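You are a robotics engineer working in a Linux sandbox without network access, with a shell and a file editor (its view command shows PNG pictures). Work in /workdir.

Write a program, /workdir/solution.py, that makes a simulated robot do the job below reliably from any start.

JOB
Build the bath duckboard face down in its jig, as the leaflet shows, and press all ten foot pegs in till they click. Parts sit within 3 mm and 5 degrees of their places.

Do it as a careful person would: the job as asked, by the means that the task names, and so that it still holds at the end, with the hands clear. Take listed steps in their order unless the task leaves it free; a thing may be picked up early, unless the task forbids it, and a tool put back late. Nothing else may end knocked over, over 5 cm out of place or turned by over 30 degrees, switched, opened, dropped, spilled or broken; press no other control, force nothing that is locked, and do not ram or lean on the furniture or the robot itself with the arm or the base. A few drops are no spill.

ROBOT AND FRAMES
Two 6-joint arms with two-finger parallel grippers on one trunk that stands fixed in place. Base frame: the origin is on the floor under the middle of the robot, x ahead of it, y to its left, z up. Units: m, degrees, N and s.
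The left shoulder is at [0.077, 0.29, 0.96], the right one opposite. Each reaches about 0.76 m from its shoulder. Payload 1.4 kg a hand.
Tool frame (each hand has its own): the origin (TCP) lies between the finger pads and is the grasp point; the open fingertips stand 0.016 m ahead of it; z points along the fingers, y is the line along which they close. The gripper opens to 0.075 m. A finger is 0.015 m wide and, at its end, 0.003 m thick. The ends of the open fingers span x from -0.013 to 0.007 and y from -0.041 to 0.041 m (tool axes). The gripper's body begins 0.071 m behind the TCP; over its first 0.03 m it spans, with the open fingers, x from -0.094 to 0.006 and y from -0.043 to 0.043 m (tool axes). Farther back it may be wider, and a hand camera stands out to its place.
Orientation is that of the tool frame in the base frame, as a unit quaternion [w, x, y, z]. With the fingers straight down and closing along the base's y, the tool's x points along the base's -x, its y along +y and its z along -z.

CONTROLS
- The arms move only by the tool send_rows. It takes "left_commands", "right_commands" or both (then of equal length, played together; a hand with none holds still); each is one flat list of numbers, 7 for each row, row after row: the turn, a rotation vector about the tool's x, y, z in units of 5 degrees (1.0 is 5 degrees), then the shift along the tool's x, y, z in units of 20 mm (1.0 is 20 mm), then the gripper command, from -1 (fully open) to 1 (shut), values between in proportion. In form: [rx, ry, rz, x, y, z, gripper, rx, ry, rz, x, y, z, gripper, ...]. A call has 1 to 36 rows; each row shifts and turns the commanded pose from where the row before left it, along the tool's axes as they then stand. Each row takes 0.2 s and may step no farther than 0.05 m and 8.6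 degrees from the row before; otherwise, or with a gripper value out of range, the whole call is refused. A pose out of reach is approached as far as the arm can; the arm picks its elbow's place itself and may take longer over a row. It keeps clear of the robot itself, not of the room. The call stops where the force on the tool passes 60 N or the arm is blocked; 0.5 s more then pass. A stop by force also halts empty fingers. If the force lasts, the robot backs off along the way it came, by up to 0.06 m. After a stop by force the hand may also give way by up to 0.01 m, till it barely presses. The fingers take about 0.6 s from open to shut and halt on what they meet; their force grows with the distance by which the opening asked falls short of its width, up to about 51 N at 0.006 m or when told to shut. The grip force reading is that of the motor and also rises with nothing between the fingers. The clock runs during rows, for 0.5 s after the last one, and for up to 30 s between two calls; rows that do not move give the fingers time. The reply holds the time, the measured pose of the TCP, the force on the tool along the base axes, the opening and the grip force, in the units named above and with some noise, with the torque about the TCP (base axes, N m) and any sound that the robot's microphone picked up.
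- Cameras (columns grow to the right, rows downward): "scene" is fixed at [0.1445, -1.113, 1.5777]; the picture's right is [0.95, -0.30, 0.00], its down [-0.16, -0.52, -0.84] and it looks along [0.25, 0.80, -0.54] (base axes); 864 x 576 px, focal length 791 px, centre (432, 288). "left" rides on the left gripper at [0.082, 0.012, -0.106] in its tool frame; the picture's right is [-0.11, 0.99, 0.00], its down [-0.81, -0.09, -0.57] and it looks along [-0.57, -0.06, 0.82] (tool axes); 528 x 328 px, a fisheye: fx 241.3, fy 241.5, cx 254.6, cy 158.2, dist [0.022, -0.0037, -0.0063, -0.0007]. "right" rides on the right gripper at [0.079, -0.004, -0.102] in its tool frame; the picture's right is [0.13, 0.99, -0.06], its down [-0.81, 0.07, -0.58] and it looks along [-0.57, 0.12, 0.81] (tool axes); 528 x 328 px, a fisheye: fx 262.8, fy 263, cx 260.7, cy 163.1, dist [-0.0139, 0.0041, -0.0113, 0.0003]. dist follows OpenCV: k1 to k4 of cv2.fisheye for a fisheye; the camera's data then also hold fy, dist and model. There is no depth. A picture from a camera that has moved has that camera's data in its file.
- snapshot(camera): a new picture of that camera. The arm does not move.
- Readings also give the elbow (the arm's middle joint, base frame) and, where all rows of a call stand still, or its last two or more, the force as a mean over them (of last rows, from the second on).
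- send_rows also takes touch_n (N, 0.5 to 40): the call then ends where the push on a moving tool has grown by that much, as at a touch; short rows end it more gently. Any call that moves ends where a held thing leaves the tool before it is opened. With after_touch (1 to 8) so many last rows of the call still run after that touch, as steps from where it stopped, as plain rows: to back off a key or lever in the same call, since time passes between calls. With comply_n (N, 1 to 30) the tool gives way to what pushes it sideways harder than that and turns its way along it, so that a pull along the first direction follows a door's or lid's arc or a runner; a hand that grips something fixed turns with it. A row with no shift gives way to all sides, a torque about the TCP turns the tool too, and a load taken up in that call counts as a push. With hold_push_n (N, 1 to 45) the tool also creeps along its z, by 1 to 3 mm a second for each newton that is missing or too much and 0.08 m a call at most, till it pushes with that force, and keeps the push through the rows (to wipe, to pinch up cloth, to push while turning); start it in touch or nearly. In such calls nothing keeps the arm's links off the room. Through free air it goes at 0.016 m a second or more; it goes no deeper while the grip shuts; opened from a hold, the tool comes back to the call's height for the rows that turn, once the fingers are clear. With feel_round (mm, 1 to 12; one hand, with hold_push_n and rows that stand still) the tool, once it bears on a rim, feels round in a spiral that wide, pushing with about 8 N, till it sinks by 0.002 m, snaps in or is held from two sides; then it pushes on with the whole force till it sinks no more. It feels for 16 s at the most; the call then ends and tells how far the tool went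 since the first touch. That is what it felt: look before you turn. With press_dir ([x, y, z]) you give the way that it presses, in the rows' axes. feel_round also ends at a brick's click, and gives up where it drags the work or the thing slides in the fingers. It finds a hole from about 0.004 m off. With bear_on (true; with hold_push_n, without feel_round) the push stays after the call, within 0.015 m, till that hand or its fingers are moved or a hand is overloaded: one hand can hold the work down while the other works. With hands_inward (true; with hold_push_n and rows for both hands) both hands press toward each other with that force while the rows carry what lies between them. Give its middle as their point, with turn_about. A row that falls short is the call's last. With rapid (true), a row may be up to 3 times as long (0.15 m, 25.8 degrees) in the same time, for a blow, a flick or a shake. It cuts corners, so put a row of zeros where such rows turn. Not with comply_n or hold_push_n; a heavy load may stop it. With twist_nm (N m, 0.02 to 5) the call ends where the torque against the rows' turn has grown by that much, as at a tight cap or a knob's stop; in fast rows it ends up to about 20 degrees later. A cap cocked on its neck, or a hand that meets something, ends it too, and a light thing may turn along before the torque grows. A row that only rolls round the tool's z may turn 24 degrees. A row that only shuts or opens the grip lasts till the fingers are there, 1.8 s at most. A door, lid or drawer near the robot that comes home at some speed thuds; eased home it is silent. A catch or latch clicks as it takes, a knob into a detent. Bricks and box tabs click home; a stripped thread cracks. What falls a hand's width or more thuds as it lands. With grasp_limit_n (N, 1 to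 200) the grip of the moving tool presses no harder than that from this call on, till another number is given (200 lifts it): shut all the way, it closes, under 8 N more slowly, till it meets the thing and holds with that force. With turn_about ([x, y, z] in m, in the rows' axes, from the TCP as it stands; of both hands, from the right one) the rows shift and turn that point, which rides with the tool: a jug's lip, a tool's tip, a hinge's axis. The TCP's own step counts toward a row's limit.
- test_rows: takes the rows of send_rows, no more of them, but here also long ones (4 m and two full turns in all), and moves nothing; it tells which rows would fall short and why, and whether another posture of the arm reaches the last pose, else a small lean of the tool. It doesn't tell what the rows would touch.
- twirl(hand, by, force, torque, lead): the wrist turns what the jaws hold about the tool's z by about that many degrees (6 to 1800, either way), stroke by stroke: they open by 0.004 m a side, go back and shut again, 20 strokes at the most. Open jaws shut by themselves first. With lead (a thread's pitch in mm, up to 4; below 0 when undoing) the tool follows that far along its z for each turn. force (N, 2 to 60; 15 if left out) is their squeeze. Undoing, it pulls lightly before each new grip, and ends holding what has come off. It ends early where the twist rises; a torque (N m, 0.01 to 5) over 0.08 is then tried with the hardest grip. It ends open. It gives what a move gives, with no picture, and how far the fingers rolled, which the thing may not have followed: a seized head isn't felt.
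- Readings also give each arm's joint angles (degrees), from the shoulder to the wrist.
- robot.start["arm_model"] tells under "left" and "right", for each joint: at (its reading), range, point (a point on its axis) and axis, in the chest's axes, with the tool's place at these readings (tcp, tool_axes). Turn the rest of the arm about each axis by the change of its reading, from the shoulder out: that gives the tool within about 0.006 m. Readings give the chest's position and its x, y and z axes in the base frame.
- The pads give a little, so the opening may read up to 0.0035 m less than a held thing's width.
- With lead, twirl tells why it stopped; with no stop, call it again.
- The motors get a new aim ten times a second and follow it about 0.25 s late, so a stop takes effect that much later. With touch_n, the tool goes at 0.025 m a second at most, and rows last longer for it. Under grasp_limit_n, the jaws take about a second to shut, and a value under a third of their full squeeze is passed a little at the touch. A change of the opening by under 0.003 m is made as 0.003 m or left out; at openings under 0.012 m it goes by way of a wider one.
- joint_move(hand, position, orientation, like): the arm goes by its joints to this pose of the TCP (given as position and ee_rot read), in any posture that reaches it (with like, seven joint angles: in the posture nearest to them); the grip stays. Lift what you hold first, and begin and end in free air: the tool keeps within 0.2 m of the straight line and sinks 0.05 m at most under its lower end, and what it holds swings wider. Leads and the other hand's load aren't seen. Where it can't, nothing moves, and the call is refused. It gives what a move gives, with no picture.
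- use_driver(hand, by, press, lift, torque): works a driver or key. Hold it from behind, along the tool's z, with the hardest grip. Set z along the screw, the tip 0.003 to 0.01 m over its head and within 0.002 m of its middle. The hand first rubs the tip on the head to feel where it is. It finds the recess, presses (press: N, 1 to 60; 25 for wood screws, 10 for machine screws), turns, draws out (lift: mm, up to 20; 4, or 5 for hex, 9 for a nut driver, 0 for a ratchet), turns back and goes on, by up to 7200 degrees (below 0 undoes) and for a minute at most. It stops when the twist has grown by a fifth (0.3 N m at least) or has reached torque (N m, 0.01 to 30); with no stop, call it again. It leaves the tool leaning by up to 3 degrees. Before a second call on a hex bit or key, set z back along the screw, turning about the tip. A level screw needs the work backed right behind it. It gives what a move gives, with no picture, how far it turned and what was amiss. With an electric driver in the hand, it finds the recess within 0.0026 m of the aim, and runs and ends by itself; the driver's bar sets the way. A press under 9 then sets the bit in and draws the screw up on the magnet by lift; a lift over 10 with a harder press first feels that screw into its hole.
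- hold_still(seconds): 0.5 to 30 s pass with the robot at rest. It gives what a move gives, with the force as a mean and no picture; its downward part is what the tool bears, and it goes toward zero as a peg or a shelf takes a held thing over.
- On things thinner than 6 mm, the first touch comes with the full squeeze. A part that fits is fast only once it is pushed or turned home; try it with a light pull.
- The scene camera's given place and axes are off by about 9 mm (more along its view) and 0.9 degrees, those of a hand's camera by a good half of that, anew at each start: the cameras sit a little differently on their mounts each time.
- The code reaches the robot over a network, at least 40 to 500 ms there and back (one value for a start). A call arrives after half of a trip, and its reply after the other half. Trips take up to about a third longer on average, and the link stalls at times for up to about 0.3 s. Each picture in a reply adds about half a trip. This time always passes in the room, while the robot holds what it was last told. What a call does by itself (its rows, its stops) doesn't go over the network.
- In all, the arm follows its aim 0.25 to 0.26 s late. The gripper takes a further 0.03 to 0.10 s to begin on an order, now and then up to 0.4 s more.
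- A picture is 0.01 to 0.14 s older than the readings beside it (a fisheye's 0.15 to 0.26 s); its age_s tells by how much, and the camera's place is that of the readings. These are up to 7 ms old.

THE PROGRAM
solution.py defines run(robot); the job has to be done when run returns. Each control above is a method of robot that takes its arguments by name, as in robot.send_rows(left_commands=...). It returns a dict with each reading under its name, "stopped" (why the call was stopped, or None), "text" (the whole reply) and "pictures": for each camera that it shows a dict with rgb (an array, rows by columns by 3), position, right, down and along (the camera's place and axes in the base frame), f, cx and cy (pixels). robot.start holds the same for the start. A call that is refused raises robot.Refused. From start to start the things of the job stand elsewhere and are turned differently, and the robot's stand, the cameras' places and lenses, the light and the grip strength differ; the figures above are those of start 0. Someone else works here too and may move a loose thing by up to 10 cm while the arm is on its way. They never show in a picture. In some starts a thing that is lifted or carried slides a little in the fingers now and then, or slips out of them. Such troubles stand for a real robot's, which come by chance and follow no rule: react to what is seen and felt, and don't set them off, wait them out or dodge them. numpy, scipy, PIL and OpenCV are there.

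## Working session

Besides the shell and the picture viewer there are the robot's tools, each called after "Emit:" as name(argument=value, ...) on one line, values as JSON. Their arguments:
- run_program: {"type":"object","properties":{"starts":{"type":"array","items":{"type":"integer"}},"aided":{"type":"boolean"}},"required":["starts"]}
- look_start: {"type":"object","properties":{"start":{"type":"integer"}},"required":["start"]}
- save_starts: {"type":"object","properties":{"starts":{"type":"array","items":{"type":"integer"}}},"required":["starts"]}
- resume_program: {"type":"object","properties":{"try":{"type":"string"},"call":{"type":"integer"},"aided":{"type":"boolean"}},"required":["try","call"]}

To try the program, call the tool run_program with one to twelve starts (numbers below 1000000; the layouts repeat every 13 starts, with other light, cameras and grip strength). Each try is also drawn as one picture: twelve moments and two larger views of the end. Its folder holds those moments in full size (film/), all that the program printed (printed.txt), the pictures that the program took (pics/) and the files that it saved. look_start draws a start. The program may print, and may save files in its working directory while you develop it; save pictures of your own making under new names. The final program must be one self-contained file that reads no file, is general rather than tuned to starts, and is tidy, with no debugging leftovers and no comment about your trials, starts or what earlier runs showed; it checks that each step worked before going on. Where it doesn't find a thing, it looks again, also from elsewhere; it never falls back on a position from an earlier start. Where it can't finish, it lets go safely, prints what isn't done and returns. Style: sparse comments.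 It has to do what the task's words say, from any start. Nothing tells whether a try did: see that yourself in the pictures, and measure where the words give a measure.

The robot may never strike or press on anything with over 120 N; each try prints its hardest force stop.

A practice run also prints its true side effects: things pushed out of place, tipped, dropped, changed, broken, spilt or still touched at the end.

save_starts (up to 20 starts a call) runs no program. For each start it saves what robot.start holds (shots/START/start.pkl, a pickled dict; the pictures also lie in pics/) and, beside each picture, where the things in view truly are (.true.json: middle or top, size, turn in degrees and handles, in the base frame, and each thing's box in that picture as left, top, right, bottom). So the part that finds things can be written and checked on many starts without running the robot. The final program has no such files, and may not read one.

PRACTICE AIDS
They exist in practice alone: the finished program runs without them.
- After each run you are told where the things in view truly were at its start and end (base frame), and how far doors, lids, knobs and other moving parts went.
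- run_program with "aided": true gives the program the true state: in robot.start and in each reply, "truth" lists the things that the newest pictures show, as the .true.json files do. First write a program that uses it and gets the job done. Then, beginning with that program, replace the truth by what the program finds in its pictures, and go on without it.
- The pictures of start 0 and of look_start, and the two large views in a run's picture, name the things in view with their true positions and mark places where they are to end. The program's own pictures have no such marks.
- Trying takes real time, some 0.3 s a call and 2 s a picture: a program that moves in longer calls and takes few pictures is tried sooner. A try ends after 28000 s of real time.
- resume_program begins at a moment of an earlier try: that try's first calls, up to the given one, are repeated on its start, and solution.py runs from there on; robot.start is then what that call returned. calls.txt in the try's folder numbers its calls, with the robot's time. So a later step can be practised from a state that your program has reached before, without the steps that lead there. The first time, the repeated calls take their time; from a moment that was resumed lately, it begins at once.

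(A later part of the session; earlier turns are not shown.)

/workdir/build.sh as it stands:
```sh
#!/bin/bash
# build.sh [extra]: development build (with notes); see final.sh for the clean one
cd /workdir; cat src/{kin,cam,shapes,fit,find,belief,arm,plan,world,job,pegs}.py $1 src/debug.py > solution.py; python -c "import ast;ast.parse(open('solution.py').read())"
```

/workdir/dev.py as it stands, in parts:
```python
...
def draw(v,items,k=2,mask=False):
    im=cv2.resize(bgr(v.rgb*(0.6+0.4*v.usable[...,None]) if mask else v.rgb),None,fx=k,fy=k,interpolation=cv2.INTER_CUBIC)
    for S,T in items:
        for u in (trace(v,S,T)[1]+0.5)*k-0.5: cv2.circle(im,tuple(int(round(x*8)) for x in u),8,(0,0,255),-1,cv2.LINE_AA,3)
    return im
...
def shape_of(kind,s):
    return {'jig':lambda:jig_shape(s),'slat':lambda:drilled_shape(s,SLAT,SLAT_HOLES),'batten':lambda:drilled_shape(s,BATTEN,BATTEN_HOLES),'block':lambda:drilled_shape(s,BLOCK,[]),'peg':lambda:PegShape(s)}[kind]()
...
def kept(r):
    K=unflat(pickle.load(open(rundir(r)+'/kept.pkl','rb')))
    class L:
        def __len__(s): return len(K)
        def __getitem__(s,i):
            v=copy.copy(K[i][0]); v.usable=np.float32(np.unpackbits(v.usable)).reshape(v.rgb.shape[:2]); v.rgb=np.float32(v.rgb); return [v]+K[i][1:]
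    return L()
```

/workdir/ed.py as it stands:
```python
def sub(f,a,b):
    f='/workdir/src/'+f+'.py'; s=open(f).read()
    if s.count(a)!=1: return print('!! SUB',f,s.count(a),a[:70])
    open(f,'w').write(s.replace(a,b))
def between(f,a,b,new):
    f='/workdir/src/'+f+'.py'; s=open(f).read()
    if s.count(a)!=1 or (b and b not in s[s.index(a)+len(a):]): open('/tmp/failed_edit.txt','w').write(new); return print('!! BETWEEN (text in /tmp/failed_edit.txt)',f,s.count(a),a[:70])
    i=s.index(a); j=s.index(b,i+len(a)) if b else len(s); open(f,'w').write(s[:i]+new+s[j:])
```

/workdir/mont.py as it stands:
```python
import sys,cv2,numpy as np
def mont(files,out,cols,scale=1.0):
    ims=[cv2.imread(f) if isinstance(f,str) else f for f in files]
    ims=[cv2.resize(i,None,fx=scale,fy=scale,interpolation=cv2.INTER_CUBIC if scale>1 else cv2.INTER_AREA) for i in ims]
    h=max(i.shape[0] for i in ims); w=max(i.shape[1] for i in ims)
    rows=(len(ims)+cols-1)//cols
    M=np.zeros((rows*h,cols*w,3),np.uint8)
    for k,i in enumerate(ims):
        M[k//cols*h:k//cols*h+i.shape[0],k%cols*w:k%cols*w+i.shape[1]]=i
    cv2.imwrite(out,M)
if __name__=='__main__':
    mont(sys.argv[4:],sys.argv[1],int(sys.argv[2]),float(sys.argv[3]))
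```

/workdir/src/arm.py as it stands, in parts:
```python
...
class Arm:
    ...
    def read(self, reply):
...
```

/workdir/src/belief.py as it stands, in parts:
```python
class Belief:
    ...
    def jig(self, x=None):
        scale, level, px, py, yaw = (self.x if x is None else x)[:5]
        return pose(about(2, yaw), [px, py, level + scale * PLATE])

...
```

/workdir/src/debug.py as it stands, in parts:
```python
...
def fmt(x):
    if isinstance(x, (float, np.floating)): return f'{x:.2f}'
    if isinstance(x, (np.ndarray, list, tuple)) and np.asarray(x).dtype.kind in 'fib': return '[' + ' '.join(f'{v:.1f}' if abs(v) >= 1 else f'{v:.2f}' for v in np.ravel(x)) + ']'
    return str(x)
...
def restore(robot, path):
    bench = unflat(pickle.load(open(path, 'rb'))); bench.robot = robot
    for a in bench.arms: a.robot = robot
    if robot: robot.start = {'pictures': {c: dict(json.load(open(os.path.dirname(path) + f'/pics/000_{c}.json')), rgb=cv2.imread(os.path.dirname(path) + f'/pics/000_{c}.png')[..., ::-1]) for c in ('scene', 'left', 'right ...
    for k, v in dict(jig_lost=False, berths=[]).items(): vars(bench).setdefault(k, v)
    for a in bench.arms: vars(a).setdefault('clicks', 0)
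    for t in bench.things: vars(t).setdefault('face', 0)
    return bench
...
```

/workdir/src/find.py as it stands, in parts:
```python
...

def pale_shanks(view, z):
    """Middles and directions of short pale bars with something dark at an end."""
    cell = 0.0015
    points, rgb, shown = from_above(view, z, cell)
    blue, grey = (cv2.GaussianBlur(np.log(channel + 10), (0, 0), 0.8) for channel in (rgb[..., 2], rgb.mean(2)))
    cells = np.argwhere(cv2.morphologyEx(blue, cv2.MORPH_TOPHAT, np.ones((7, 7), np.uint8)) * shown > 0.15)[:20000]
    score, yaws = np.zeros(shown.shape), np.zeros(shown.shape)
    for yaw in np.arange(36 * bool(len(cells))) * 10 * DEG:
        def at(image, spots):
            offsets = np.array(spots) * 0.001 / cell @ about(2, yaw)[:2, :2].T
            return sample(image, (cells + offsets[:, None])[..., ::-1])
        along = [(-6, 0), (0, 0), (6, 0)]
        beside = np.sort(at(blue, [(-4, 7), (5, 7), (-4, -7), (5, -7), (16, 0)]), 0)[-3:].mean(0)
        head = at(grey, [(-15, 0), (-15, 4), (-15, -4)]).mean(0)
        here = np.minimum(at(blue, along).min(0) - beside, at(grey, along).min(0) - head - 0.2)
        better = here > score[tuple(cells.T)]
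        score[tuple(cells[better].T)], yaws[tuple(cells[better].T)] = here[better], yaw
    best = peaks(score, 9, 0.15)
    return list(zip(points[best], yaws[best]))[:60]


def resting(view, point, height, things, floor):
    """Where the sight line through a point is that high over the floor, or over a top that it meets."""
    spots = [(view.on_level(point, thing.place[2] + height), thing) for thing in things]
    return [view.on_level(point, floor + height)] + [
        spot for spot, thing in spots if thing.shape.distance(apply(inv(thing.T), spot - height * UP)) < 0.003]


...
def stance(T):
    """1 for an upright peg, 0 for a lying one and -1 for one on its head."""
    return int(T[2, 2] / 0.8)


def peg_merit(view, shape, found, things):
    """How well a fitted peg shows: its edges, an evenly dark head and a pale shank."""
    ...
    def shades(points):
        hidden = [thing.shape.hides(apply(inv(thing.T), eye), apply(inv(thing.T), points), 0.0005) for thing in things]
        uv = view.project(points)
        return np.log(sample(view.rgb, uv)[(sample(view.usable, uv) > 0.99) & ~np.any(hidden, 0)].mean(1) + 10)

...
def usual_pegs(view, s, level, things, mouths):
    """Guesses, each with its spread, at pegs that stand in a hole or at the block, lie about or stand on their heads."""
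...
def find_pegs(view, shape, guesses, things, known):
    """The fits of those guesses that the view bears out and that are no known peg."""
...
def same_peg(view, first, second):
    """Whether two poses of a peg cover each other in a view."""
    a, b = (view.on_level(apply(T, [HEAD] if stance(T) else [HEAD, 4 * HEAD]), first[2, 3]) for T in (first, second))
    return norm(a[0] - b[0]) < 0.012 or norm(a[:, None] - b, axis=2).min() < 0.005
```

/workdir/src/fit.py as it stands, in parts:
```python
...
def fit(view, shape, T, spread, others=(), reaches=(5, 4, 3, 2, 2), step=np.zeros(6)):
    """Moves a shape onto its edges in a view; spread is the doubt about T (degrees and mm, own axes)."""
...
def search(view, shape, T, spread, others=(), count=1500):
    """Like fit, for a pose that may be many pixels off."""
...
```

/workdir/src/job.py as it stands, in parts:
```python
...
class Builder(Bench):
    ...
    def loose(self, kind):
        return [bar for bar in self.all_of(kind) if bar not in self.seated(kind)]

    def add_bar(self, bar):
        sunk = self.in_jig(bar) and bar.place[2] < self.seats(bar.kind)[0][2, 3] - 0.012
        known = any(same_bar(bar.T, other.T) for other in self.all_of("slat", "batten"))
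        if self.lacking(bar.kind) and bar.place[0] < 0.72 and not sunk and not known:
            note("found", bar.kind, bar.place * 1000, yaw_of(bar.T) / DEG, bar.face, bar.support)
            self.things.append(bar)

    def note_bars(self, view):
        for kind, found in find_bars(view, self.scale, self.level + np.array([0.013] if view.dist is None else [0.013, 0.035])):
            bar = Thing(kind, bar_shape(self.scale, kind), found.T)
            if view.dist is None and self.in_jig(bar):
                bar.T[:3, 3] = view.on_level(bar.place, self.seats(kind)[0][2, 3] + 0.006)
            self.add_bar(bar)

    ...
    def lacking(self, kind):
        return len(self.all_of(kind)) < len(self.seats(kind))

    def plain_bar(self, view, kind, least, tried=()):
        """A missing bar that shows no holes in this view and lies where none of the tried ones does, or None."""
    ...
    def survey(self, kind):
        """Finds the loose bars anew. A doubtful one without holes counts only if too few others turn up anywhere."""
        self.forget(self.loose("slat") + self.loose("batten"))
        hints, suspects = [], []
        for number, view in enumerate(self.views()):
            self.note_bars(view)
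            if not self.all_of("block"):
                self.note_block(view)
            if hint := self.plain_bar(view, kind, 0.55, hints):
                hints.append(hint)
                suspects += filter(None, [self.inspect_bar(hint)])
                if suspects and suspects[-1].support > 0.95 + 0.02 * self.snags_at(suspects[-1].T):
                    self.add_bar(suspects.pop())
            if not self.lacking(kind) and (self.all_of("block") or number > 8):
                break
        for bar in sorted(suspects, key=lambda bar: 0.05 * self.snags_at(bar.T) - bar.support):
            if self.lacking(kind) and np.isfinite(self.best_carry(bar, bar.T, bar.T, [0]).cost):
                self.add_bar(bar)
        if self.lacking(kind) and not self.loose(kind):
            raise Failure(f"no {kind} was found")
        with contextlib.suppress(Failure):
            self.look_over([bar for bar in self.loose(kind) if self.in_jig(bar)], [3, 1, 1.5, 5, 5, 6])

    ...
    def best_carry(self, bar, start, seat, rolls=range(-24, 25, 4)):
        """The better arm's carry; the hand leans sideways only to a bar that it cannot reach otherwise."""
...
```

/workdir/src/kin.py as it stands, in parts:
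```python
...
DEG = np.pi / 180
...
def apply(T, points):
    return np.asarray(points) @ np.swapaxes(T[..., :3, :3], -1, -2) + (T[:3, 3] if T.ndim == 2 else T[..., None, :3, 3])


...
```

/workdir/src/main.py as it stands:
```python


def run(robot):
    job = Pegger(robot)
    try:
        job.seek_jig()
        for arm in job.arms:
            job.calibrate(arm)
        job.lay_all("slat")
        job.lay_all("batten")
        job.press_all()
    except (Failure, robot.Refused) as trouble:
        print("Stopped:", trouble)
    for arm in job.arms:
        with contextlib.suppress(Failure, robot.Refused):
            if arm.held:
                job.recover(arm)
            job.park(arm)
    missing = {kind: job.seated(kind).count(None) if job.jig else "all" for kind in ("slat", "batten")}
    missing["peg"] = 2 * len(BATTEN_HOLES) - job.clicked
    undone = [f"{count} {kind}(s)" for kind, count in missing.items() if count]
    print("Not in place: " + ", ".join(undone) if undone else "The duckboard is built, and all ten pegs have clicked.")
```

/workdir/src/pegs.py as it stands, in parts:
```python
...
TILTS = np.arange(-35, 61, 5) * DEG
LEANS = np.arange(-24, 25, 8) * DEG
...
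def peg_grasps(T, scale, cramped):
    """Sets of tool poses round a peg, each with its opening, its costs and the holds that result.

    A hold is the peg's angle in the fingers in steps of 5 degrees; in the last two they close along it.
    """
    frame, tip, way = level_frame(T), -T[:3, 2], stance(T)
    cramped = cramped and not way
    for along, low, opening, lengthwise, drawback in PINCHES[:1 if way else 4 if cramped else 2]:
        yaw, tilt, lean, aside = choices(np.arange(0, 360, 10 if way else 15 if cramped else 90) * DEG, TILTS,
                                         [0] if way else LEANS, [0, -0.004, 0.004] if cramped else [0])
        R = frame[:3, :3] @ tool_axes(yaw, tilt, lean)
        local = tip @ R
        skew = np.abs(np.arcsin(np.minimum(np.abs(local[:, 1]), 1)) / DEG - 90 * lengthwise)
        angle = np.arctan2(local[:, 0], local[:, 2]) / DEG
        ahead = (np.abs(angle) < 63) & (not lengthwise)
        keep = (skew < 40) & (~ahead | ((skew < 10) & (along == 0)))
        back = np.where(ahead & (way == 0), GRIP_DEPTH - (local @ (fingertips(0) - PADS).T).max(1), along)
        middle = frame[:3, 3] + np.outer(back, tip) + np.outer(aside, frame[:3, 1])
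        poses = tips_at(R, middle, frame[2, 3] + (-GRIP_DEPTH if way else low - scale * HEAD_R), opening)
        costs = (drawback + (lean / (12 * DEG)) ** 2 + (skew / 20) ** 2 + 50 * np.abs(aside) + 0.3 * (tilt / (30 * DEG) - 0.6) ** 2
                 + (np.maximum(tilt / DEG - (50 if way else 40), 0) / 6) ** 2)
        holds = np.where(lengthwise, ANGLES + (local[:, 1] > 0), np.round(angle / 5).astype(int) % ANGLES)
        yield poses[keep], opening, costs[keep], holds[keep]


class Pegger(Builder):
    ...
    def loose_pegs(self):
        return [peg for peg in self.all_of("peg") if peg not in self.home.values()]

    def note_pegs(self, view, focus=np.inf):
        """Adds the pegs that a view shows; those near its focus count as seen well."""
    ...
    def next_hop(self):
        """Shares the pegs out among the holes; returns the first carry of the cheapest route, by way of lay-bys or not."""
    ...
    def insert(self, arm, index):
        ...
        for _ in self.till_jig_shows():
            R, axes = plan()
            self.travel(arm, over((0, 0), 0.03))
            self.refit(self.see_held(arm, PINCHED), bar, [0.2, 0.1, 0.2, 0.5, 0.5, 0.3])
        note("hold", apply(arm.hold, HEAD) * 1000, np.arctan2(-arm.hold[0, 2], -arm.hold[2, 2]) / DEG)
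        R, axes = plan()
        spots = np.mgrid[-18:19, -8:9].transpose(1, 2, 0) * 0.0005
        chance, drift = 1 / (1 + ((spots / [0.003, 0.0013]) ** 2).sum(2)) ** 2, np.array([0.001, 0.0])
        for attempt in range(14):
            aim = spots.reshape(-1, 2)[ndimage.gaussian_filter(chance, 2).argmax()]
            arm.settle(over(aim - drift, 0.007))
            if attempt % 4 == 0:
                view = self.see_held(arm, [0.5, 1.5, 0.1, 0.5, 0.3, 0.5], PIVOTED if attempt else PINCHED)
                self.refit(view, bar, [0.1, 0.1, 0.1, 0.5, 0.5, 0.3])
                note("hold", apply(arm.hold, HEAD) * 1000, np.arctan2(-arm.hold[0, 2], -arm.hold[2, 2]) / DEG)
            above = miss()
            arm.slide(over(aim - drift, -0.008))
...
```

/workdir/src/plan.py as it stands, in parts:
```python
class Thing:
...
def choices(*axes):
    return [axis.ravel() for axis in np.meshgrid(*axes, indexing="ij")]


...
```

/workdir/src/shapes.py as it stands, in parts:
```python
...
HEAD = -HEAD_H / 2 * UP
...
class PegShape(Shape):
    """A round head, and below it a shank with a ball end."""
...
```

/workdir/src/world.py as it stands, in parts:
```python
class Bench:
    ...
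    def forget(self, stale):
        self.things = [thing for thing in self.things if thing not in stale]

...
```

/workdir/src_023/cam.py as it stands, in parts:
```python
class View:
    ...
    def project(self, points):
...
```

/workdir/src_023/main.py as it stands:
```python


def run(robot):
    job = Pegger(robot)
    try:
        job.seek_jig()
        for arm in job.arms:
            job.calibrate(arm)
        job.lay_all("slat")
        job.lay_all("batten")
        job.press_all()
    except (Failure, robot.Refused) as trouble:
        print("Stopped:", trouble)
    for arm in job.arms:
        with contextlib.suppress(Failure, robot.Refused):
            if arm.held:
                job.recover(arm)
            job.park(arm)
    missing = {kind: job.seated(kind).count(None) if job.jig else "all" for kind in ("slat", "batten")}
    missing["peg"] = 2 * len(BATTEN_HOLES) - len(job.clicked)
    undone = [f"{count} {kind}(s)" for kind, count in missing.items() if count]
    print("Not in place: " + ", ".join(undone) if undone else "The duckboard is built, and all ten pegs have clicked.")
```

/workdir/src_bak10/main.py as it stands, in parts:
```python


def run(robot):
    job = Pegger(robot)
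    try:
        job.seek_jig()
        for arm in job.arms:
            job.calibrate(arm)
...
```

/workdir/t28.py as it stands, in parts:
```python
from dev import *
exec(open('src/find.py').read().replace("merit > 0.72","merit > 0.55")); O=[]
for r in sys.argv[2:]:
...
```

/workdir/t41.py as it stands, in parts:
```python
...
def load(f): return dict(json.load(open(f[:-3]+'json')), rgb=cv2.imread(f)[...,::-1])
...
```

```bash
cd /workdir && cat > t66.py <<'E'
from dev import *
K=kept(sys.argv[1]); P=np.array([float(x) for x in sys.argv[2].split(',')])/1000; ims=[]
for i in map(int,sys.argv[3:]):
    v,th,s,level,arms=K[i]; things=[Thing(k,shape_of(k,s),T) for k,T in th if k!='peg']; S=PegShape(s)
    G=[g for g in usual_pegs(v,s,level,things,[]) if norm(g[0][:2,3]-P)<0.05]
    print(i,len(G),len(pale_shanks(v,level+0.008)))
    for T,sp in G:
        f=search(v,S,T,sp,[],200); print('   ',stance(T),fmt(T[:3,3]*1000),round(float(f.support),2),f.count,round(float(peg_merit(v,S,f,[])),2),round(float(peg_merit(v,S,fit(v,S,T,sp,[],(4,3,2)),[])),2))
    ims.append(draw(v,[],1.5))
mont(ims,'v/a.png',2); print('ok')
E
python t66.py 047_start149 287,82 96 98
```

```text
96 2 14
    -1 [281.3 80.6 734.4] 0.62 35 0.53 0.05
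    -1 [273.5 83.7 734.4] 0.5 28 0.4 -0.06
98 3 10
    -1 [293.4 86.5 734.4] 0.57 32 0.15 0.15
    -1 [262.1 55.2 734.4] 0.59 33 0.35 -0.09
    -1 [252.7 52.1 734.4] 0.45 25 -0.14 0.05
ok
```

View /workdir/v/a.png

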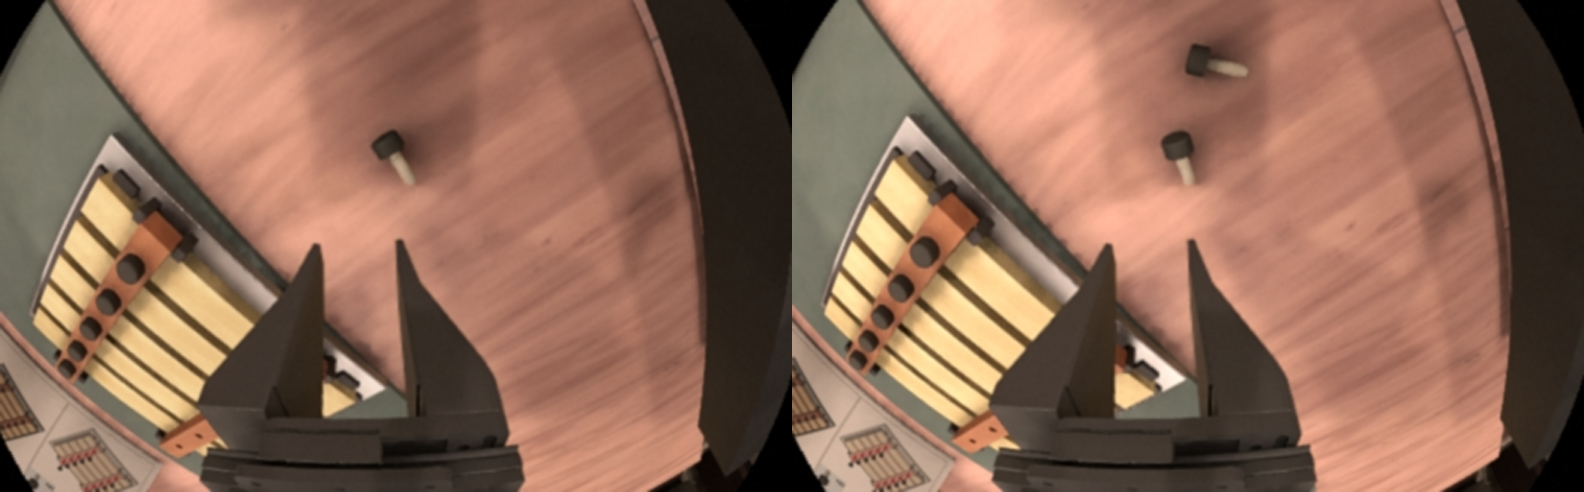

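```bash
cd /workdir && cat > t67.py <<'E'
from dev import *
import re,inspect as I
src=open('src/find.py').read(); a=src.index('def pale_shanks'); body=src[a:src.index('def resting')]
old='blue, grey = (cv2.GaussianBlur(np.log(channel + 10), (0, 0), 0.8) for channel in (rgb[..., 2], rgb.mean(2)))'
assert old in body
import dev
def variant(w):
    g=dict(vars(dev)); exec(body.replace(old,f'blue, grey = (cv2.GaussianBlur(np.log(rgb + 10), (0, 0), 0.8) @ np.float32(mix) for mix in ({w}, [1 / 3] * 3))'),g); return g['pale_shanks']
V=[variant(w) for w in ([0,0,1],[-1,1,1])]
tot=np.zeros(2,int); n=0; ims=[]
for r in sys.argv[2:]:
    K=kept(r); P=sorted({int(x) for x in re.findall(r'p(\d+) +refit block',open(f'runs/{r}/notes.txt').read())})[:14]
    for i in P:
        v,th,s,level,arms=K[i]; things=[Thing(k,shape_of(k,s),T) for k,T in th if k!='peg']; F=[]
        for f in V:
            dev.pale_shanks=f; F.append(find_pegs(v,PegShape(s),[g for g in usual_pegs(v,s,level,things,[]) if not stance(g[0])],things,[]))
        tot+=[len(x) for x in F]; n+=1
        for j in (0,1):
            for f in F[j]:
                if not any(same_peg(v,f.T,o.T) for o in F[1-j]):
                    im=draw(v,[],2); u=(v.project(apply(f.T,2*HEAD))*2).astype(int); im=np.pad(im,((70,70),(70,70),(0,0)))[u[1]:u[1]+140,u[0]:u[0]+140].copy(); cv2.putText(im,f'{"ON"[j]} {f.support:.2f}',(2,14),0,.5,(0,255,0),1); ims.append(im)
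print(n,tot); pickle.dump(ims,open(sys.argv[1],'wb'))
E
(timeout 550 python t67.py /tmp/a.pkl 047_start149 047_start145 047_start146 047_start151 &  timeout 550 python t67.py /tmp/b.pkl 047_start147 045_start139 045_start142 045_start144; wait); python - <<'E'
from dev import *
ims=sum((pickle.load(open(f'/tmp/{x}.pkl','rb')) for x in 'ab'),[]); mont(ims,'v/d.png',10); print(len(ims))
E
```

```text
51 [81 84]
49 [108 107]
4
```

View /workdir/v/d.png

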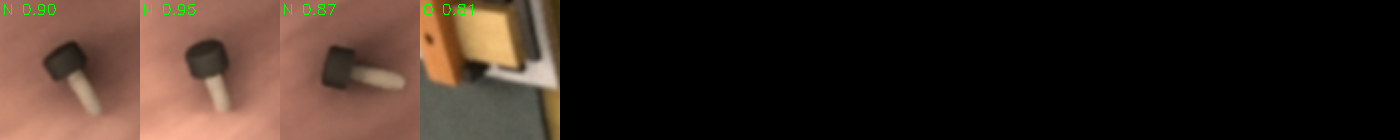

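```bash
cd /workdir && cat > e6.py <<'E'
from ed import *
sub('find','blue, grey = (cv2.GaussianBlur(np.log(channel + 10), (0, 0), 0.8) for channel in (rgb[..., 2], rgb.mean(2)))','''shades = cv2.GaussianBlur(np.log(rgb + 10), (0, 0), 0.8)
    pallor, grey = shades @ np.float32([-1, 1, 1]), shades.mean(2)''')
sub('find','cv2.morphologyEx(blue,','cv2.morphologyEx(pallor,')
sub('find','np.sort(at(blue,','np.sort(at(pallor,')
sub('find','np.minimum(at(blue,','np.minimum(at(pallor,')
sub('pegs','''        yaw, tilt, lean, aside = choices(np.arange(0, 360, 10 if way else 15 if cramped else 90) * DEG, TILTS,
                                         [0] if way else LEANS, [0, -0.004, 0.004] if cramped else [0])''','''        yaw, tilt, lean, aside = choices(np.arange(0, 360, 10 if way else 15 if cramped else 90) * DEG,
                                         TILTS[TILTS >= 0] if way > 0 else TILTS, [0] if way else LEANS,
                                         [0, -0.004, 0.004] if cramped else [0])''')
sub('pegs','for attempt in range(14):','for attempt in range(18):')
sub('job','''            if self.lacking(kind) and np.isfinite(self.best_carry(bar, bar.T, bar.T, [0]).cost):
''','''            urgent = not self.loose(kind) or norm(bar.place - self.jig.place) < 0.09
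            if urgent and np.isfinite(self.best_carry(bar, bar.T, bar.T, [0]).cost):
''')
E
python e6.py; ./build.sh src/main.py
cat > t68.py <<'E'
from dev import *
job=restore(None,'runs/047_start151/peg6.pkl'); h=job.next_hop(); print(h.arm.side,h.goal if isinstance(h.goal,int) else 'lay-by')
K=kept('047_start149'); job=restore(None,'runs/047_start149/peg7.pkl'); job.sweep=iter([]); job.forget(job.loose_pegs()); job.note_pegs(K[98][0])
job=restore(None,'runs/047_start153/slat.pkl'); K=kept('047_start153'); job.note_bars(K[60][0]); b=job.plain_bar(K[56][0],'batten',0.72); job.add_bar(b); print(job.best_carry(b,b.T,b.T,[0]).cost)
E
python t68.py
```

```text
c0 t0 p-1 routes [10.9 10.2 10.3 10.4]
right lay-by
c0 t0 p-1   refit block 0.00 0 [0.00 0.00 0.00 0.00 0.00 0.00]
c0 t0 p-1 found peg L [294.3 86.4 740.6] [0.27 0.96 -0.11] 0.93 54
c0 t0 p-1 found peg L [262.3 55.3 740.4] [-0.70 0.71 0.00] 0.88 53
c0 t0 p-1 found batten [557.2 195.0 780.8] 22.85 0 1.00Traceback (most recent call last):
  File "/workdir/t68.py", line 4, in <module>
    job=restore(None,'runs/047_start153/slat.pkl'); K=kept('047_start153'); job.note_bars(K[60][0]); b=job.plain_bar(K[56][0],'batten',0.72); job.add_bar(b); print(job.best_carry(b,b.T,b.T,[0]).cost)
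                                                                                                                                              ~~~~~~~~~~~^^^
  File "<string>", line 50, in add_bar
  File "<string>", line 141, in in_jig
AttributeError: 'NoneType' object has no attribute 'place'
```

Emit:
run_program(starts=[153,152,154,155,156,157,161,163])

```text
start 153: the program ran to its end; ended at 1473 s after 466 calls; force stops 0; side effects: none; picture: runs/049_start153/film.png
truly, at the start (base frame, m): duckboard jig middle [0.533, 0.249, 0.759], turned -67.0 degrees; cypress slat middle [0.48, 0.435, 0.751], turned -173.0 degrees; cypress slat middle [0.427, 0.476, 0.751], turned -167.0 degrees; cypress slat middle [0.484, 0.553, 0.751], turned -174.0 degrees; cypress slat middle [0.468, 0.599, 0.751], turned -173.0 degrees; cypress slat middle [0.45, 0.657, 0.751], turned -175.0 degrees; notched batten middle [0.359, 0.176, 0.748], turned -177.0 degrees; notched batten middle [0.535, 0.029, 0.753], turned 96.0 degrees; foot peg middle [0.443, -0.036, 0.764], turned 64.0 degrees; foot peg middle [0.449, -0.081, 0.764], turned -83.0 degrees; foot peg middle [0.454, -0.127, 0.764], turned -8.0 degrees; foot peg middle [0.487, -0.031, 0.764], turned -81.0 degrees; foot peg middle [0.493, -0.076, 0.764], turned 70.0 degrees; foot peg middle [0.487, -0.143, 0.764], turned 41.0 degrees; foot peg middle [0.615, -0.055, 0.752], turned 59.0 degrees; foot peg middle [0.542, -0.142, 0.752], turned 177.0 degrees
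truly, at the end (base frame, m): duckboard jig middle [0.533, 0.249, 0.759], turned -67.0 degrees; cypress slat middle [0.569, 0.265, 0.761], turned 113.0 degrees; cypress slat middle [0.607, 0.281, 0.761], turned -67.0 degrees; cypress slat middle [0.532, 0.249, 0.761], turned 113.0 degrees; cypress slat middle [0.494, 0.234, 0.761], turned 113.0 degrees; cypress slat middle [0.457, 0.218, 0.761], turned 113.0 degrees; notched batten middle [0.507, 0.307, 0.772], turned -67.0 degrees; notched batten middle [0.556, 0.191, 0.772], turned 113.0 degrees; foot peg middle [0.433, 0.276, 0.775], turned 111.0 degrees; foot peg middle [0.47, 0.292, 0.775], turned -34.0 degrees; foot peg middle [0.631, 0.223, 0.775], turned 30.0 degrees; foot peg middle [0.508, 0.307, 0.775], turned -41.0 degrees; foot peg middle [0.545, 0.323, 0.776], turned 110.0 degrees; foot peg middle [0.583, 0.339, 0.775], turned 138.0 degrees; foot peg middle [0.519, 0.176, 0.776], turned -96.0 degrees; foot peg middle [0.594, 0.207, 0.776], turned 162.0 degrees
The duckboard is built, and all ten pegs have clicked.

start 152: the program ran to its end; ended at 1420 s after 478 calls; force stops 0; side effects: none; picture: runs/049_start152/film.png
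truly, at the start (base frame, m): duckboard jig middle [0.559, 0.102, 0.754], turned -163.0 degrees; cypress slat middle [0.536, 0.286, 0.745], turned -173.0 degrees; cypress slat middle [0.538, 0.338, 0.745], turned -176.0 degrees; cypress slat middle [0.536, 0.396, 0.745], turned -177.0 degrees; cypress slat middle [0.531, 0.449, 0.745], turned -174.0 degrees; cypress slat middle [0.519, 0.502, 0.745], turned -172.0 degrees; notched batten middle [0.584, -0.081, 0.747], turned 104.0 degrees; notched batten middle [0.588, -0.145, 0.747], turned 100.0 degrees; foot peg middle [0.516, -0.199, 0.758], turned 69.0 degrees; foot peg middle [0.522, -0.245, 0.758], turned -104.0 degrees; foot peg middle [0.529, -0.291, 0.758], turned -81.0 degrees; foot peg middle [0.56, -0.193, 0.758], turned 80.0 degrees; foot peg middle [0.567, -0.238, 0.758], turned -58.0 degrees; foot peg middle [0.574, -0.284, 0.758], turned -96.0 degrees; foot peg middle [0.706, -0.238, 0.747], turned -31.0 degrees; foot peg middle [0.635, -0.302, 0.747], turned 169.0 degrees
truly, at the end (base frame, m): duckboard jig middle [0.558, 0.102, 0.754], turned -163.0 degrees; cypress slat middle [0.546, 0.142, 0.755], turned -163.0 degrees; cypress slat middle [0.581, 0.023, 0.755], turned -163.0 degrees; cypress slat middle [0.569, 0.063, 0.755], turned -163.0 degrees; cypress slat middle [0.534, 0.182, 0.755], turned -163.0 degrees; cypress slat middle [0.558, 0.102, 0.755], turned -163.0 degrees; notched batten middle [0.496, 0.084, 0.767], turned -163.0 degrees; notched batten middle [0.619, 0.121, 0.767], turned -163.0 degrees; foot peg middle [0.595, 0.2, 0.77], turned 111.0 degrees; foot peg middle [0.52, 0.005, 0.77], turned -88.0 degrees; foot peg middle [0.472, 0.163, 0.771], turned -32.0 degrees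; foot peg middle [0.508, 0.044, 0.77], turned 100.0 degrees; foot peg middle [0.496, 0.084, 0.77], turned -24.0 degrees; foot peg middle [0.484, 0.123, 0.77], turned -54.0 degrees; foot peg middle [0.607, 0.16, 0.77], turned -117.0 degrees; foot peg middle [0.642, 0.042, 0.77], turned 128.0 degrees
The duckboard is built, and all ten pegs have clicked.

start 154: the program ran to its end; ended at 1576 s after 469 calls; force stops 0; side effects: none; picture: runs/049_start154/film.png
truly, at the start (base frame, m): duckboard jig middle [0.513, 0.11, 0.754], turned -90.0 degrees; cypress slat middle [0.521, 0.273, 0.746], turned 178.0 degrees; cypress slat middle [0.449, 0.328, 0.746], turned 3.0 degrees; cypress slat middle [0.503, 0.381, 0.746], turned -177.0 degrees; cypress slat middle [0.494, 0.437, 0.746], turned -174.0 degrees; cypress slat middle [0.498, 0.492, 0.746], turned -177.0 degrees; notched batten middle [0.469, -0.082, 0.748], turned -78.0 degrees; notched batten middle [0.34, 0.07, 0.74], turned 23.0 degrees; foot peg middle [0.437, -0.18, 0.758], turned -90.0 degrees; foot peg middle [0.439, -0.223, 0.758], turned -69.0 degrees; foot peg middle [0.441, -0.267, 0.758], turned 131.0 degrees; foot peg middle [0.48, -0.178, 0.758], turned -31.0 degrees; foot peg middle [0.482, -0.221, 0.758], turned -50.0 degrees; foot peg middle [0.484, -0.265, 0.758], turned 131.0 degrees; foot peg middle [0.632, -0.178, 0.747], turned -160.0 degrees; foot peg middle [0.654, -0.128, 0.747], turned 144.0 degrees
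truly, at the end (base frame, m): duckboard jig middle [0.512, 0.109, 0.754], turned -89.0 degrees; cypress slat middle [0.512, 0.109, 0.755], turned 91.0 degrees; cypress slat middle [0.59, 0.11, 0.755], turned 91.0 degrees; cypress slat middle [0.473, 0.109, 0.755], turned 91.0 degrees; cypress slat middle [0.551, 0.11, 0.755], turned -89.0 degrees; cypress slat middle [0.434, 0.108, 0.755], turned 91.0 degrees; notched batten middle [0.511, 0.169, 0.766], turned -89.0 degrees; notched batten middle [0.512, 0.049, 0.766], turned 91.0 degrees; foot peg middle [0.589, 0.17, 0.769], turned -50.0 degrees; foot peg middle [0.512, 0.048, 0.77], turned -40.0 degrees; foot peg middle [0.434, 0.048, 0.769], turned 175.0 degrees; foot peg middle [0.433, 0.169, 0.769], turned 3.0 degrees; foot peg middle [0.552, 0.049, 0.77], turned -25.0 degrees; foot peg middle [0.473, 0.048, 0.77], turned 171.0 degrees; foot peg middle [0.55, 0.17, 0.77], turned 158.0 degrees; foot peg middle [0.472, 0.169, 0.769], turned 105.0 degrees
The duckboard is built, and all ten pegs have clicked.

start 155: the program ran to its end; ended at 1491 s after 438 calls; force stops 0; side effects: none; picture: runs/049_start155/film.png
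truly, at the start (base frame, m): duckboard jig middle [0.528, 0.011, 0.754], turned -102.0 degrees; cypress slat middle [0.567, 0.183, 0.746], turned 168.0 degrees; cypress slat middle [0.587, 0.256, 0.746], turned 167.0 degrees; cypress slat middle [0.59, 0.306, 0.746], turned 166.0 degrees; cypress slat middle [0.604, 0.361, 0.746], turned -9.0 degrees; cypress slat middle [0.618, 0.417, 0.746], turned 166.0 degrees; notched batten middle [0.472, -0.152, 0.748], turned 78.0 degrees; notched batten middle [0.459, -0.191, 0.748], turned 75.0 degrees; foot peg middle [0.363, -0.228, 0.758], turned 57.0 degrees; foot peg middle [0.353, -0.271, 0.758], turned 22.0 degrees; foot peg middle [0.342, -0.315, 0.758], turned -66.0 degrees; foot peg middle [0.406, -0.238, 0.758], turned 146.0 degrees; foot peg middle [0.395, -0.282, 0.758], turned -34.0 degrees; foot peg middle [0.385, -0.325, 0.758], turned -14.0 degrees; foot peg middle [0.411, -0.394, 0.74], turned -29.0 degrees; foot peg middle [0.452, -0.402, 0.74], turned -156.0 degrees
truly, at the end (base frame, m): duckboard jig middle [0.527, 0.01, 0.754], turned -102.0 degrees; cypress slat middle [0.606, -0.006, 0.755], turned 78.0 degrees; cypress slat middle [0.566, 0.002, 0.755], turned 78.0 degrees; cypress slat middle [0.527, 0.01, 0.755], turned 78.0 degrees; cypress slat middle [0.487, 0.018, 0.755], turned -102.0 degrees; cypress slat middle [0.448, 0.027, 0.755], turned 78.0 degrees; notched batten middle [0.539, 0.071, 0.767], turned 78.0 degrees; notched batten middle [0.514, -0.05, 0.767], turned 78.0 degrees; foot peg middle [0.553, -0.059, 0.77], turned 72.0 degrees; foot peg middle [0.436, -0.034, 0.77], turned 51.0 degrees; foot peg middle [0.514, -0.051, 0.77], turned -36.0 degrees; foot peg middle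 [0.593, -0.067, 0.77], turned 162.0 degrees; foot peg middle [0.461, 0.087, 0.77], turned 10.0 degrees; foot peg middle [0.475, -0.043, 0.77], turned 21.0 degrees; foot peg middle [0.578, 0.063, 0.77], turned -113.0 degrees; foot peg middle [0.618, 0.055, 0.77], turned -123.0 degrees
The duckboard is built, and all ten pegs have clicked.

start 156: the program ran to its end; ended at 1599 s after 487 calls; force stops 0; side effects: none; picture: runs/049_start156/film.png
truly, at the start (base frame, m): duckboard jig middle [0.567, 0.061, 0.767], turned -85.0 degrees; cypress slat middle [0.37, 0.131, 0.751], turned -92.0 degrees; cypress slat middle [0.555, 0.273, 0.759], turned 180.0 degrees; cypress slat middle [0.533, 0.326, 0.759], turned 177.0 degrees; cypress slat middle [0.528, 0.405, 0.759], turned -180.0 degrees; cypress slat middle [0.534, 0.454, 0.759], turned -178.0 degrees; notched batten middle [0.54, -0.126, 0.761], turned 86.0 degrees; notched batten middle [0.46, -0.178, 0.761], turned -88.0 degrees; foot peg middle [0.464, -0.247, 0.772], turned -90.0 degrees; foot peg middle [0.466, -0.292, 0.772], turned 45.0 degrees; foot peg middle [0.467, -0.338, 0.772], turned -88.0 degrees; foot peg middle [0.509, -0.245, 0.772], turned 10.0 degrees; foot peg middle [0.51, -0.291, 0.772], turned -132.0 degrees; foot peg middle [0.512, -0.336, 0.772], turned 178.0 degrees; foot peg middle [0.664, -0.231, 0.76], turned 129.0 degrees; foot peg middle [0.629, -0.313, 0.76], turned -108.0 degrees
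truly, at the end (base frame, m): duckboard jig middle [0.566, 0.06, 0.767], turned -85.0 degrees; cypress slat middle [0.647, 0.067, 0.769], turned -85.0 degrees; cypress slat middle [0.484, 0.052, 0.769], turned 95.0 degrees; cypress slat middle [0.606, 0.064, 0.769], turned 95.0 degrees; cypress slat middle [0.525, 0.056, 0.769], turned 95.0 degrees; cypress slat middle [0.565, 0.06, 0.769], turned 95.0 degrees; notched batten middle [0.559, 0.123, 0.78], turned 95.0 degrees; notched batten middle [0.571, -0.003, 0.78], turned -85.0 degrees; foot peg middle [0.571, -0.003, 0.784], turned -70.0 degrees; foot peg middle [0.612, 0.001, 0.784], turned 69.0 degrees; foot peg middle [0.49, -0.011, 0.783], turned -70.0 degrees; foot peg middle [0.478, 0.115, 0.784], turned 46.0 degrees; foot peg middle [0.519, 0.119, 0.784], turned -92.0 degrees; foot peg middle [0.531, -0.007, 0.784], turned -163.0 degrees; foot peg middle [0.641, 0.13, 0.783], turned 176.0 degrees; foot peg middle [0.653, 0.005, 0.784], turned -123.0 degrees
The duckboard is built, and all ten pegs have clicked.

start 157: the program ran to its end; ended at 1332 s after 442 calls; force stops 0; side effects: none; picture: runs/049_start157/film.png
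truly, at the start (base frame, m): duckboard jig middle [0.559, -0.022, 0.755], turned 5.0 degrees; cypress slat middle [0.572, 0.154, 0.747], turned 175.0 degrees; cypress slat middle [0.56, 0.217, 0.747], turned -178.0 degrees; cypress slat middle [0.57, 0.28, 0.747], turned 1.0 degrees; cypress slat middle [0.571, 0.349, 0.747], turned 177.0 degrees; cypress slat middle [0.574, 0.393, 0.747], turned 178.0 degrees; notched batten middle [0.549, -0.164, 0.749], turned 93.0 degrees; notched batten middle [0.556, -0.234, 0.749], turned 96.0 degrees; foot peg middle [0.458, -0.279, 0.76], turned 37.0 degrees; foot peg middle [0.457, -0.323, 0.76], turned -92.0 degrees; foot peg middle [0.455, -0.367, 0.76], turned -35.0 degrees; foot peg middle [0.502, -0.28, 0.76], turned 60.0 degrees; foot peg middle [0.5, -0.324, 0.76], turned -176.0 degrees; foot peg middle [0.499, -0.368, 0.76], turned 89.0 degrees; foot peg middle [0.628, -0.397, 0.749], turned -9.0 degrees; foot peg middle [0.613, -0.321, 0.749], turned -91.0 degrees
truly, at the end (base frame, m): duckboard jig middle [0.558, -0.022, 0.755], turned 5.0 degrees; cypress slat middle [0.562, -0.061, 0.757], turned -175.0 degrees; cypress slat middle [0.566, -0.1, 0.757], turned 5.0 degrees; cypress slat middle [0.551, 0.057, 0.757], turned 5.0 degrees; cypress slat middle [0.558, -0.022, 0.757], turned -175.0 degrees; cypress slat middle [0.554, 0.018, 0.757], turned -175.0 degrees; notched batten middle [0.497, -0.027, 0.768], turned -175.0 degrees; notched batten middle [0.619, -0.016, 0.768], turned -175.0 degrees; foot peg middle [0.494, 0.012, 0.771], turned 67.0 degrees; foot peg middle [0.49, 0.051, 0.771], turned -53.0 degrees; foot peg middle [0.626, -0.095, 0.772], turned -6.0 degrees; foot peg middle [0.497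, -0.027, 0.771], turned 85.0 degrees; foot peg middle [0.623, -0.055, 0.772], turned -151.0 degrees; foot peg middle [0.501, -0.067, 0.771], turned 118.0 degrees; foot peg middle [0.611, 0.063, 0.771], turned 121.0 degrees; foot peg middle [0.619, -0.016, 0.771], turned -137.0 degrees
The duckboard is built, and all ten pegs have clicked.

start 161: the program ran to its end; ended at 1393 s after 432 calls; force stops 0; side effects: none; picture: runs/049_start161/film.png
truly, at the start (base frame, m): duckboard jig middle [0.504, 0.227, 0.757], turned -66.0 degrees; cypress slat middle [0.444, 0.397, 0.749], turned -171.0 degrees; cypress slat middle [0.423, 0.451, 0.749], turned -166.0 degrees; cypress slat middle [0.416, 0.497, 0.749], turned 16.0 degrees; cypress slat middle [0.389, 0.568, 0.749], turned -165.0 degrees; cypress slat middle [0.395, 0.618, 0.749], turned -164.0 degrees; notched batten middle [0.324, 0.06, 0.744], turned -174.0 degrees; notched batten middle [0.531, -0.008, 0.751], turned 102.0 degrees; foot peg middle [0.456, -0.063, 0.762], turned -76.0 degrees; foot peg middle [0.452, -0.127, 0.761], turned -54.0 degrees; foot peg middle [0.459, -0.158, 0.761], turned -19.0 degrees; foot peg middle [0.498, -0.052, 0.762], turned 39.0 degrees; foot peg middle [0.509, -0.095, 0.762], turned -16.0 degrees; foot peg middle [0.525, -0.158, 0.761], turned 144.0 degrees; foot peg middle [0.646, -0.032, 0.751], turned -106.0 degrees; foot peg middle [0.651, -0.105, 0.751], turned 157.0 degrees
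truly, at the end (base frame, m): duckboard jig middle [0.503, 0.226, 0.757], turned -66.0 degrees; cypress slat middle [0.575, 0.258, 0.759], turned 114.0 degrees; cypress slat middle [0.539, 0.242, 0.759], turned 114.0 degrees; cypress slat middle [0.467, 0.21, 0.759], turned -66.0 degrees; cypress slat middle [0.503, 0.226, 0.759], turned 114.0 degrees; cypress slat middle [0.43, 0.194, 0.759], turned 114.0 degrees; notched batten middle [0.527, 0.17, 0.77], turned -66.0 degrees; notched batten middle [0.478, 0.282, 0.77], turned 114.0 degrees; foot peg middle [0.563, 0.186, 0.773], turned -32.0 degrees; foot peg middle [0.514, 0.298, 0.773], turned -4.0 degrees; foot peg middle [0.491, 0.154, 0.774], turned 14.0 degrees; foot peg middle [0.478, 0.282, 0.773], turned 68.0 degrees; foot peg middle [0.55, 0.314, 0.773], turned 23.0 degrees; foot peg middle [0.455, 0.138, 0.774], turned 99.0 degrees; foot peg middle [0.527, 0.17, 0.773], turned -136.0 degrees; foot peg middle [0.406, 0.25, 0.773], turned -138.0 degrees
The duckboard is built, and all ten pegs have clicked.

start 163: the program ran to its end; ended at 1969 s after 606 calls; force stops 0; side effects: none; picture: runs/049_start163/film.png
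truly, at the start (base frame, m): duckboard jig middle [0.534, 0.099, 0.764], turned -95.0 degrees; cypress slat middle [0.525, 0.31, 0.755], turned 6.0 degrees; cypress slat middle [0.511, 0.364, 0.755], turned -178.0 degrees; cypress slat middle [0.519, 0.418, 0.755], turned -175.0 degrees; cypress slat middle [0.506, 0.483, 0.755], turned -3.0 degrees; cypress slat middle [0.424, 0.529, 0.755], turned -2.0 degrees; notched batten middle [0.286, -0.043, 0.749], turned -54.0 degrees; notched batten middle [0.535, -0.103, 0.757], turned 96.0 degrees; foot peg middle [0.414, -0.186, 0.767], turned -77.0 degrees; foot peg middle [0.438, -0.221, 0.768], turned -88.0 degrees; foot peg middle [0.44, -0.267, 0.768], turned 126.0 degrees; foot peg middle [0.481, -0.172, 0.768], turned 11.0 degrees; foot peg middle [0.483, -0.219, 0.768], turned 98.0 degrees; foot peg middle [0.485, -0.265, 0.768], turned -120.0 degrees; foot peg middle [0.64, -0.14, 0.757], turned 122.0 degrees; foot peg middle [0.608, -0.177, 0.757], turned 176.0 degrees
truly, at the end (base frame, m): duckboard jig middle [0.533, 0.099, 0.764], turned -95.0 degrees; cypress slat middle [0.491, 0.103, 0.765], turned -95.0 degrees; cypress slat middle [0.574, 0.095, 0.765], turned -95.0 degrees; cypress slat middle [0.45, 0.107, 0.765], turned 85.0 degrees; cypress slat middle [0.533, 0.099, 0.765], turned -95.0 degrees; cypress slat middle [0.616, 0.092, 0.765], turned 85.0 degrees; notched batten middle [0.538, 0.164, 0.777], turned 85.0 degrees; notched batten middle [0.527, 0.035, 0.777], turned 85.0 degrees; foot peg middle [0.444, 0.042, 0.781], turned -60.0 degrees; foot peg middle [0.615, 0.027, 0.802], turned -58.0 degrees; foot peg middle [0.569, 0.031, 0.78], turned 155.0 degrees; foot peg middle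 [0.622, 0.156, 0.78], turned 38.0 degrees; foot peg middle [0.486, 0.039, 0.78], turned 123.0 degrees; foot peg middle [0.527, 0.035, 0.78], turned -86.0 degrees; foot peg middle [0.538, 0.164, 0.78], turned 170.0 degrees; foot peg middle [0.58, 0.16, 0.78], turned 153.0 degrees
Not in place: 1 peg(s)
```

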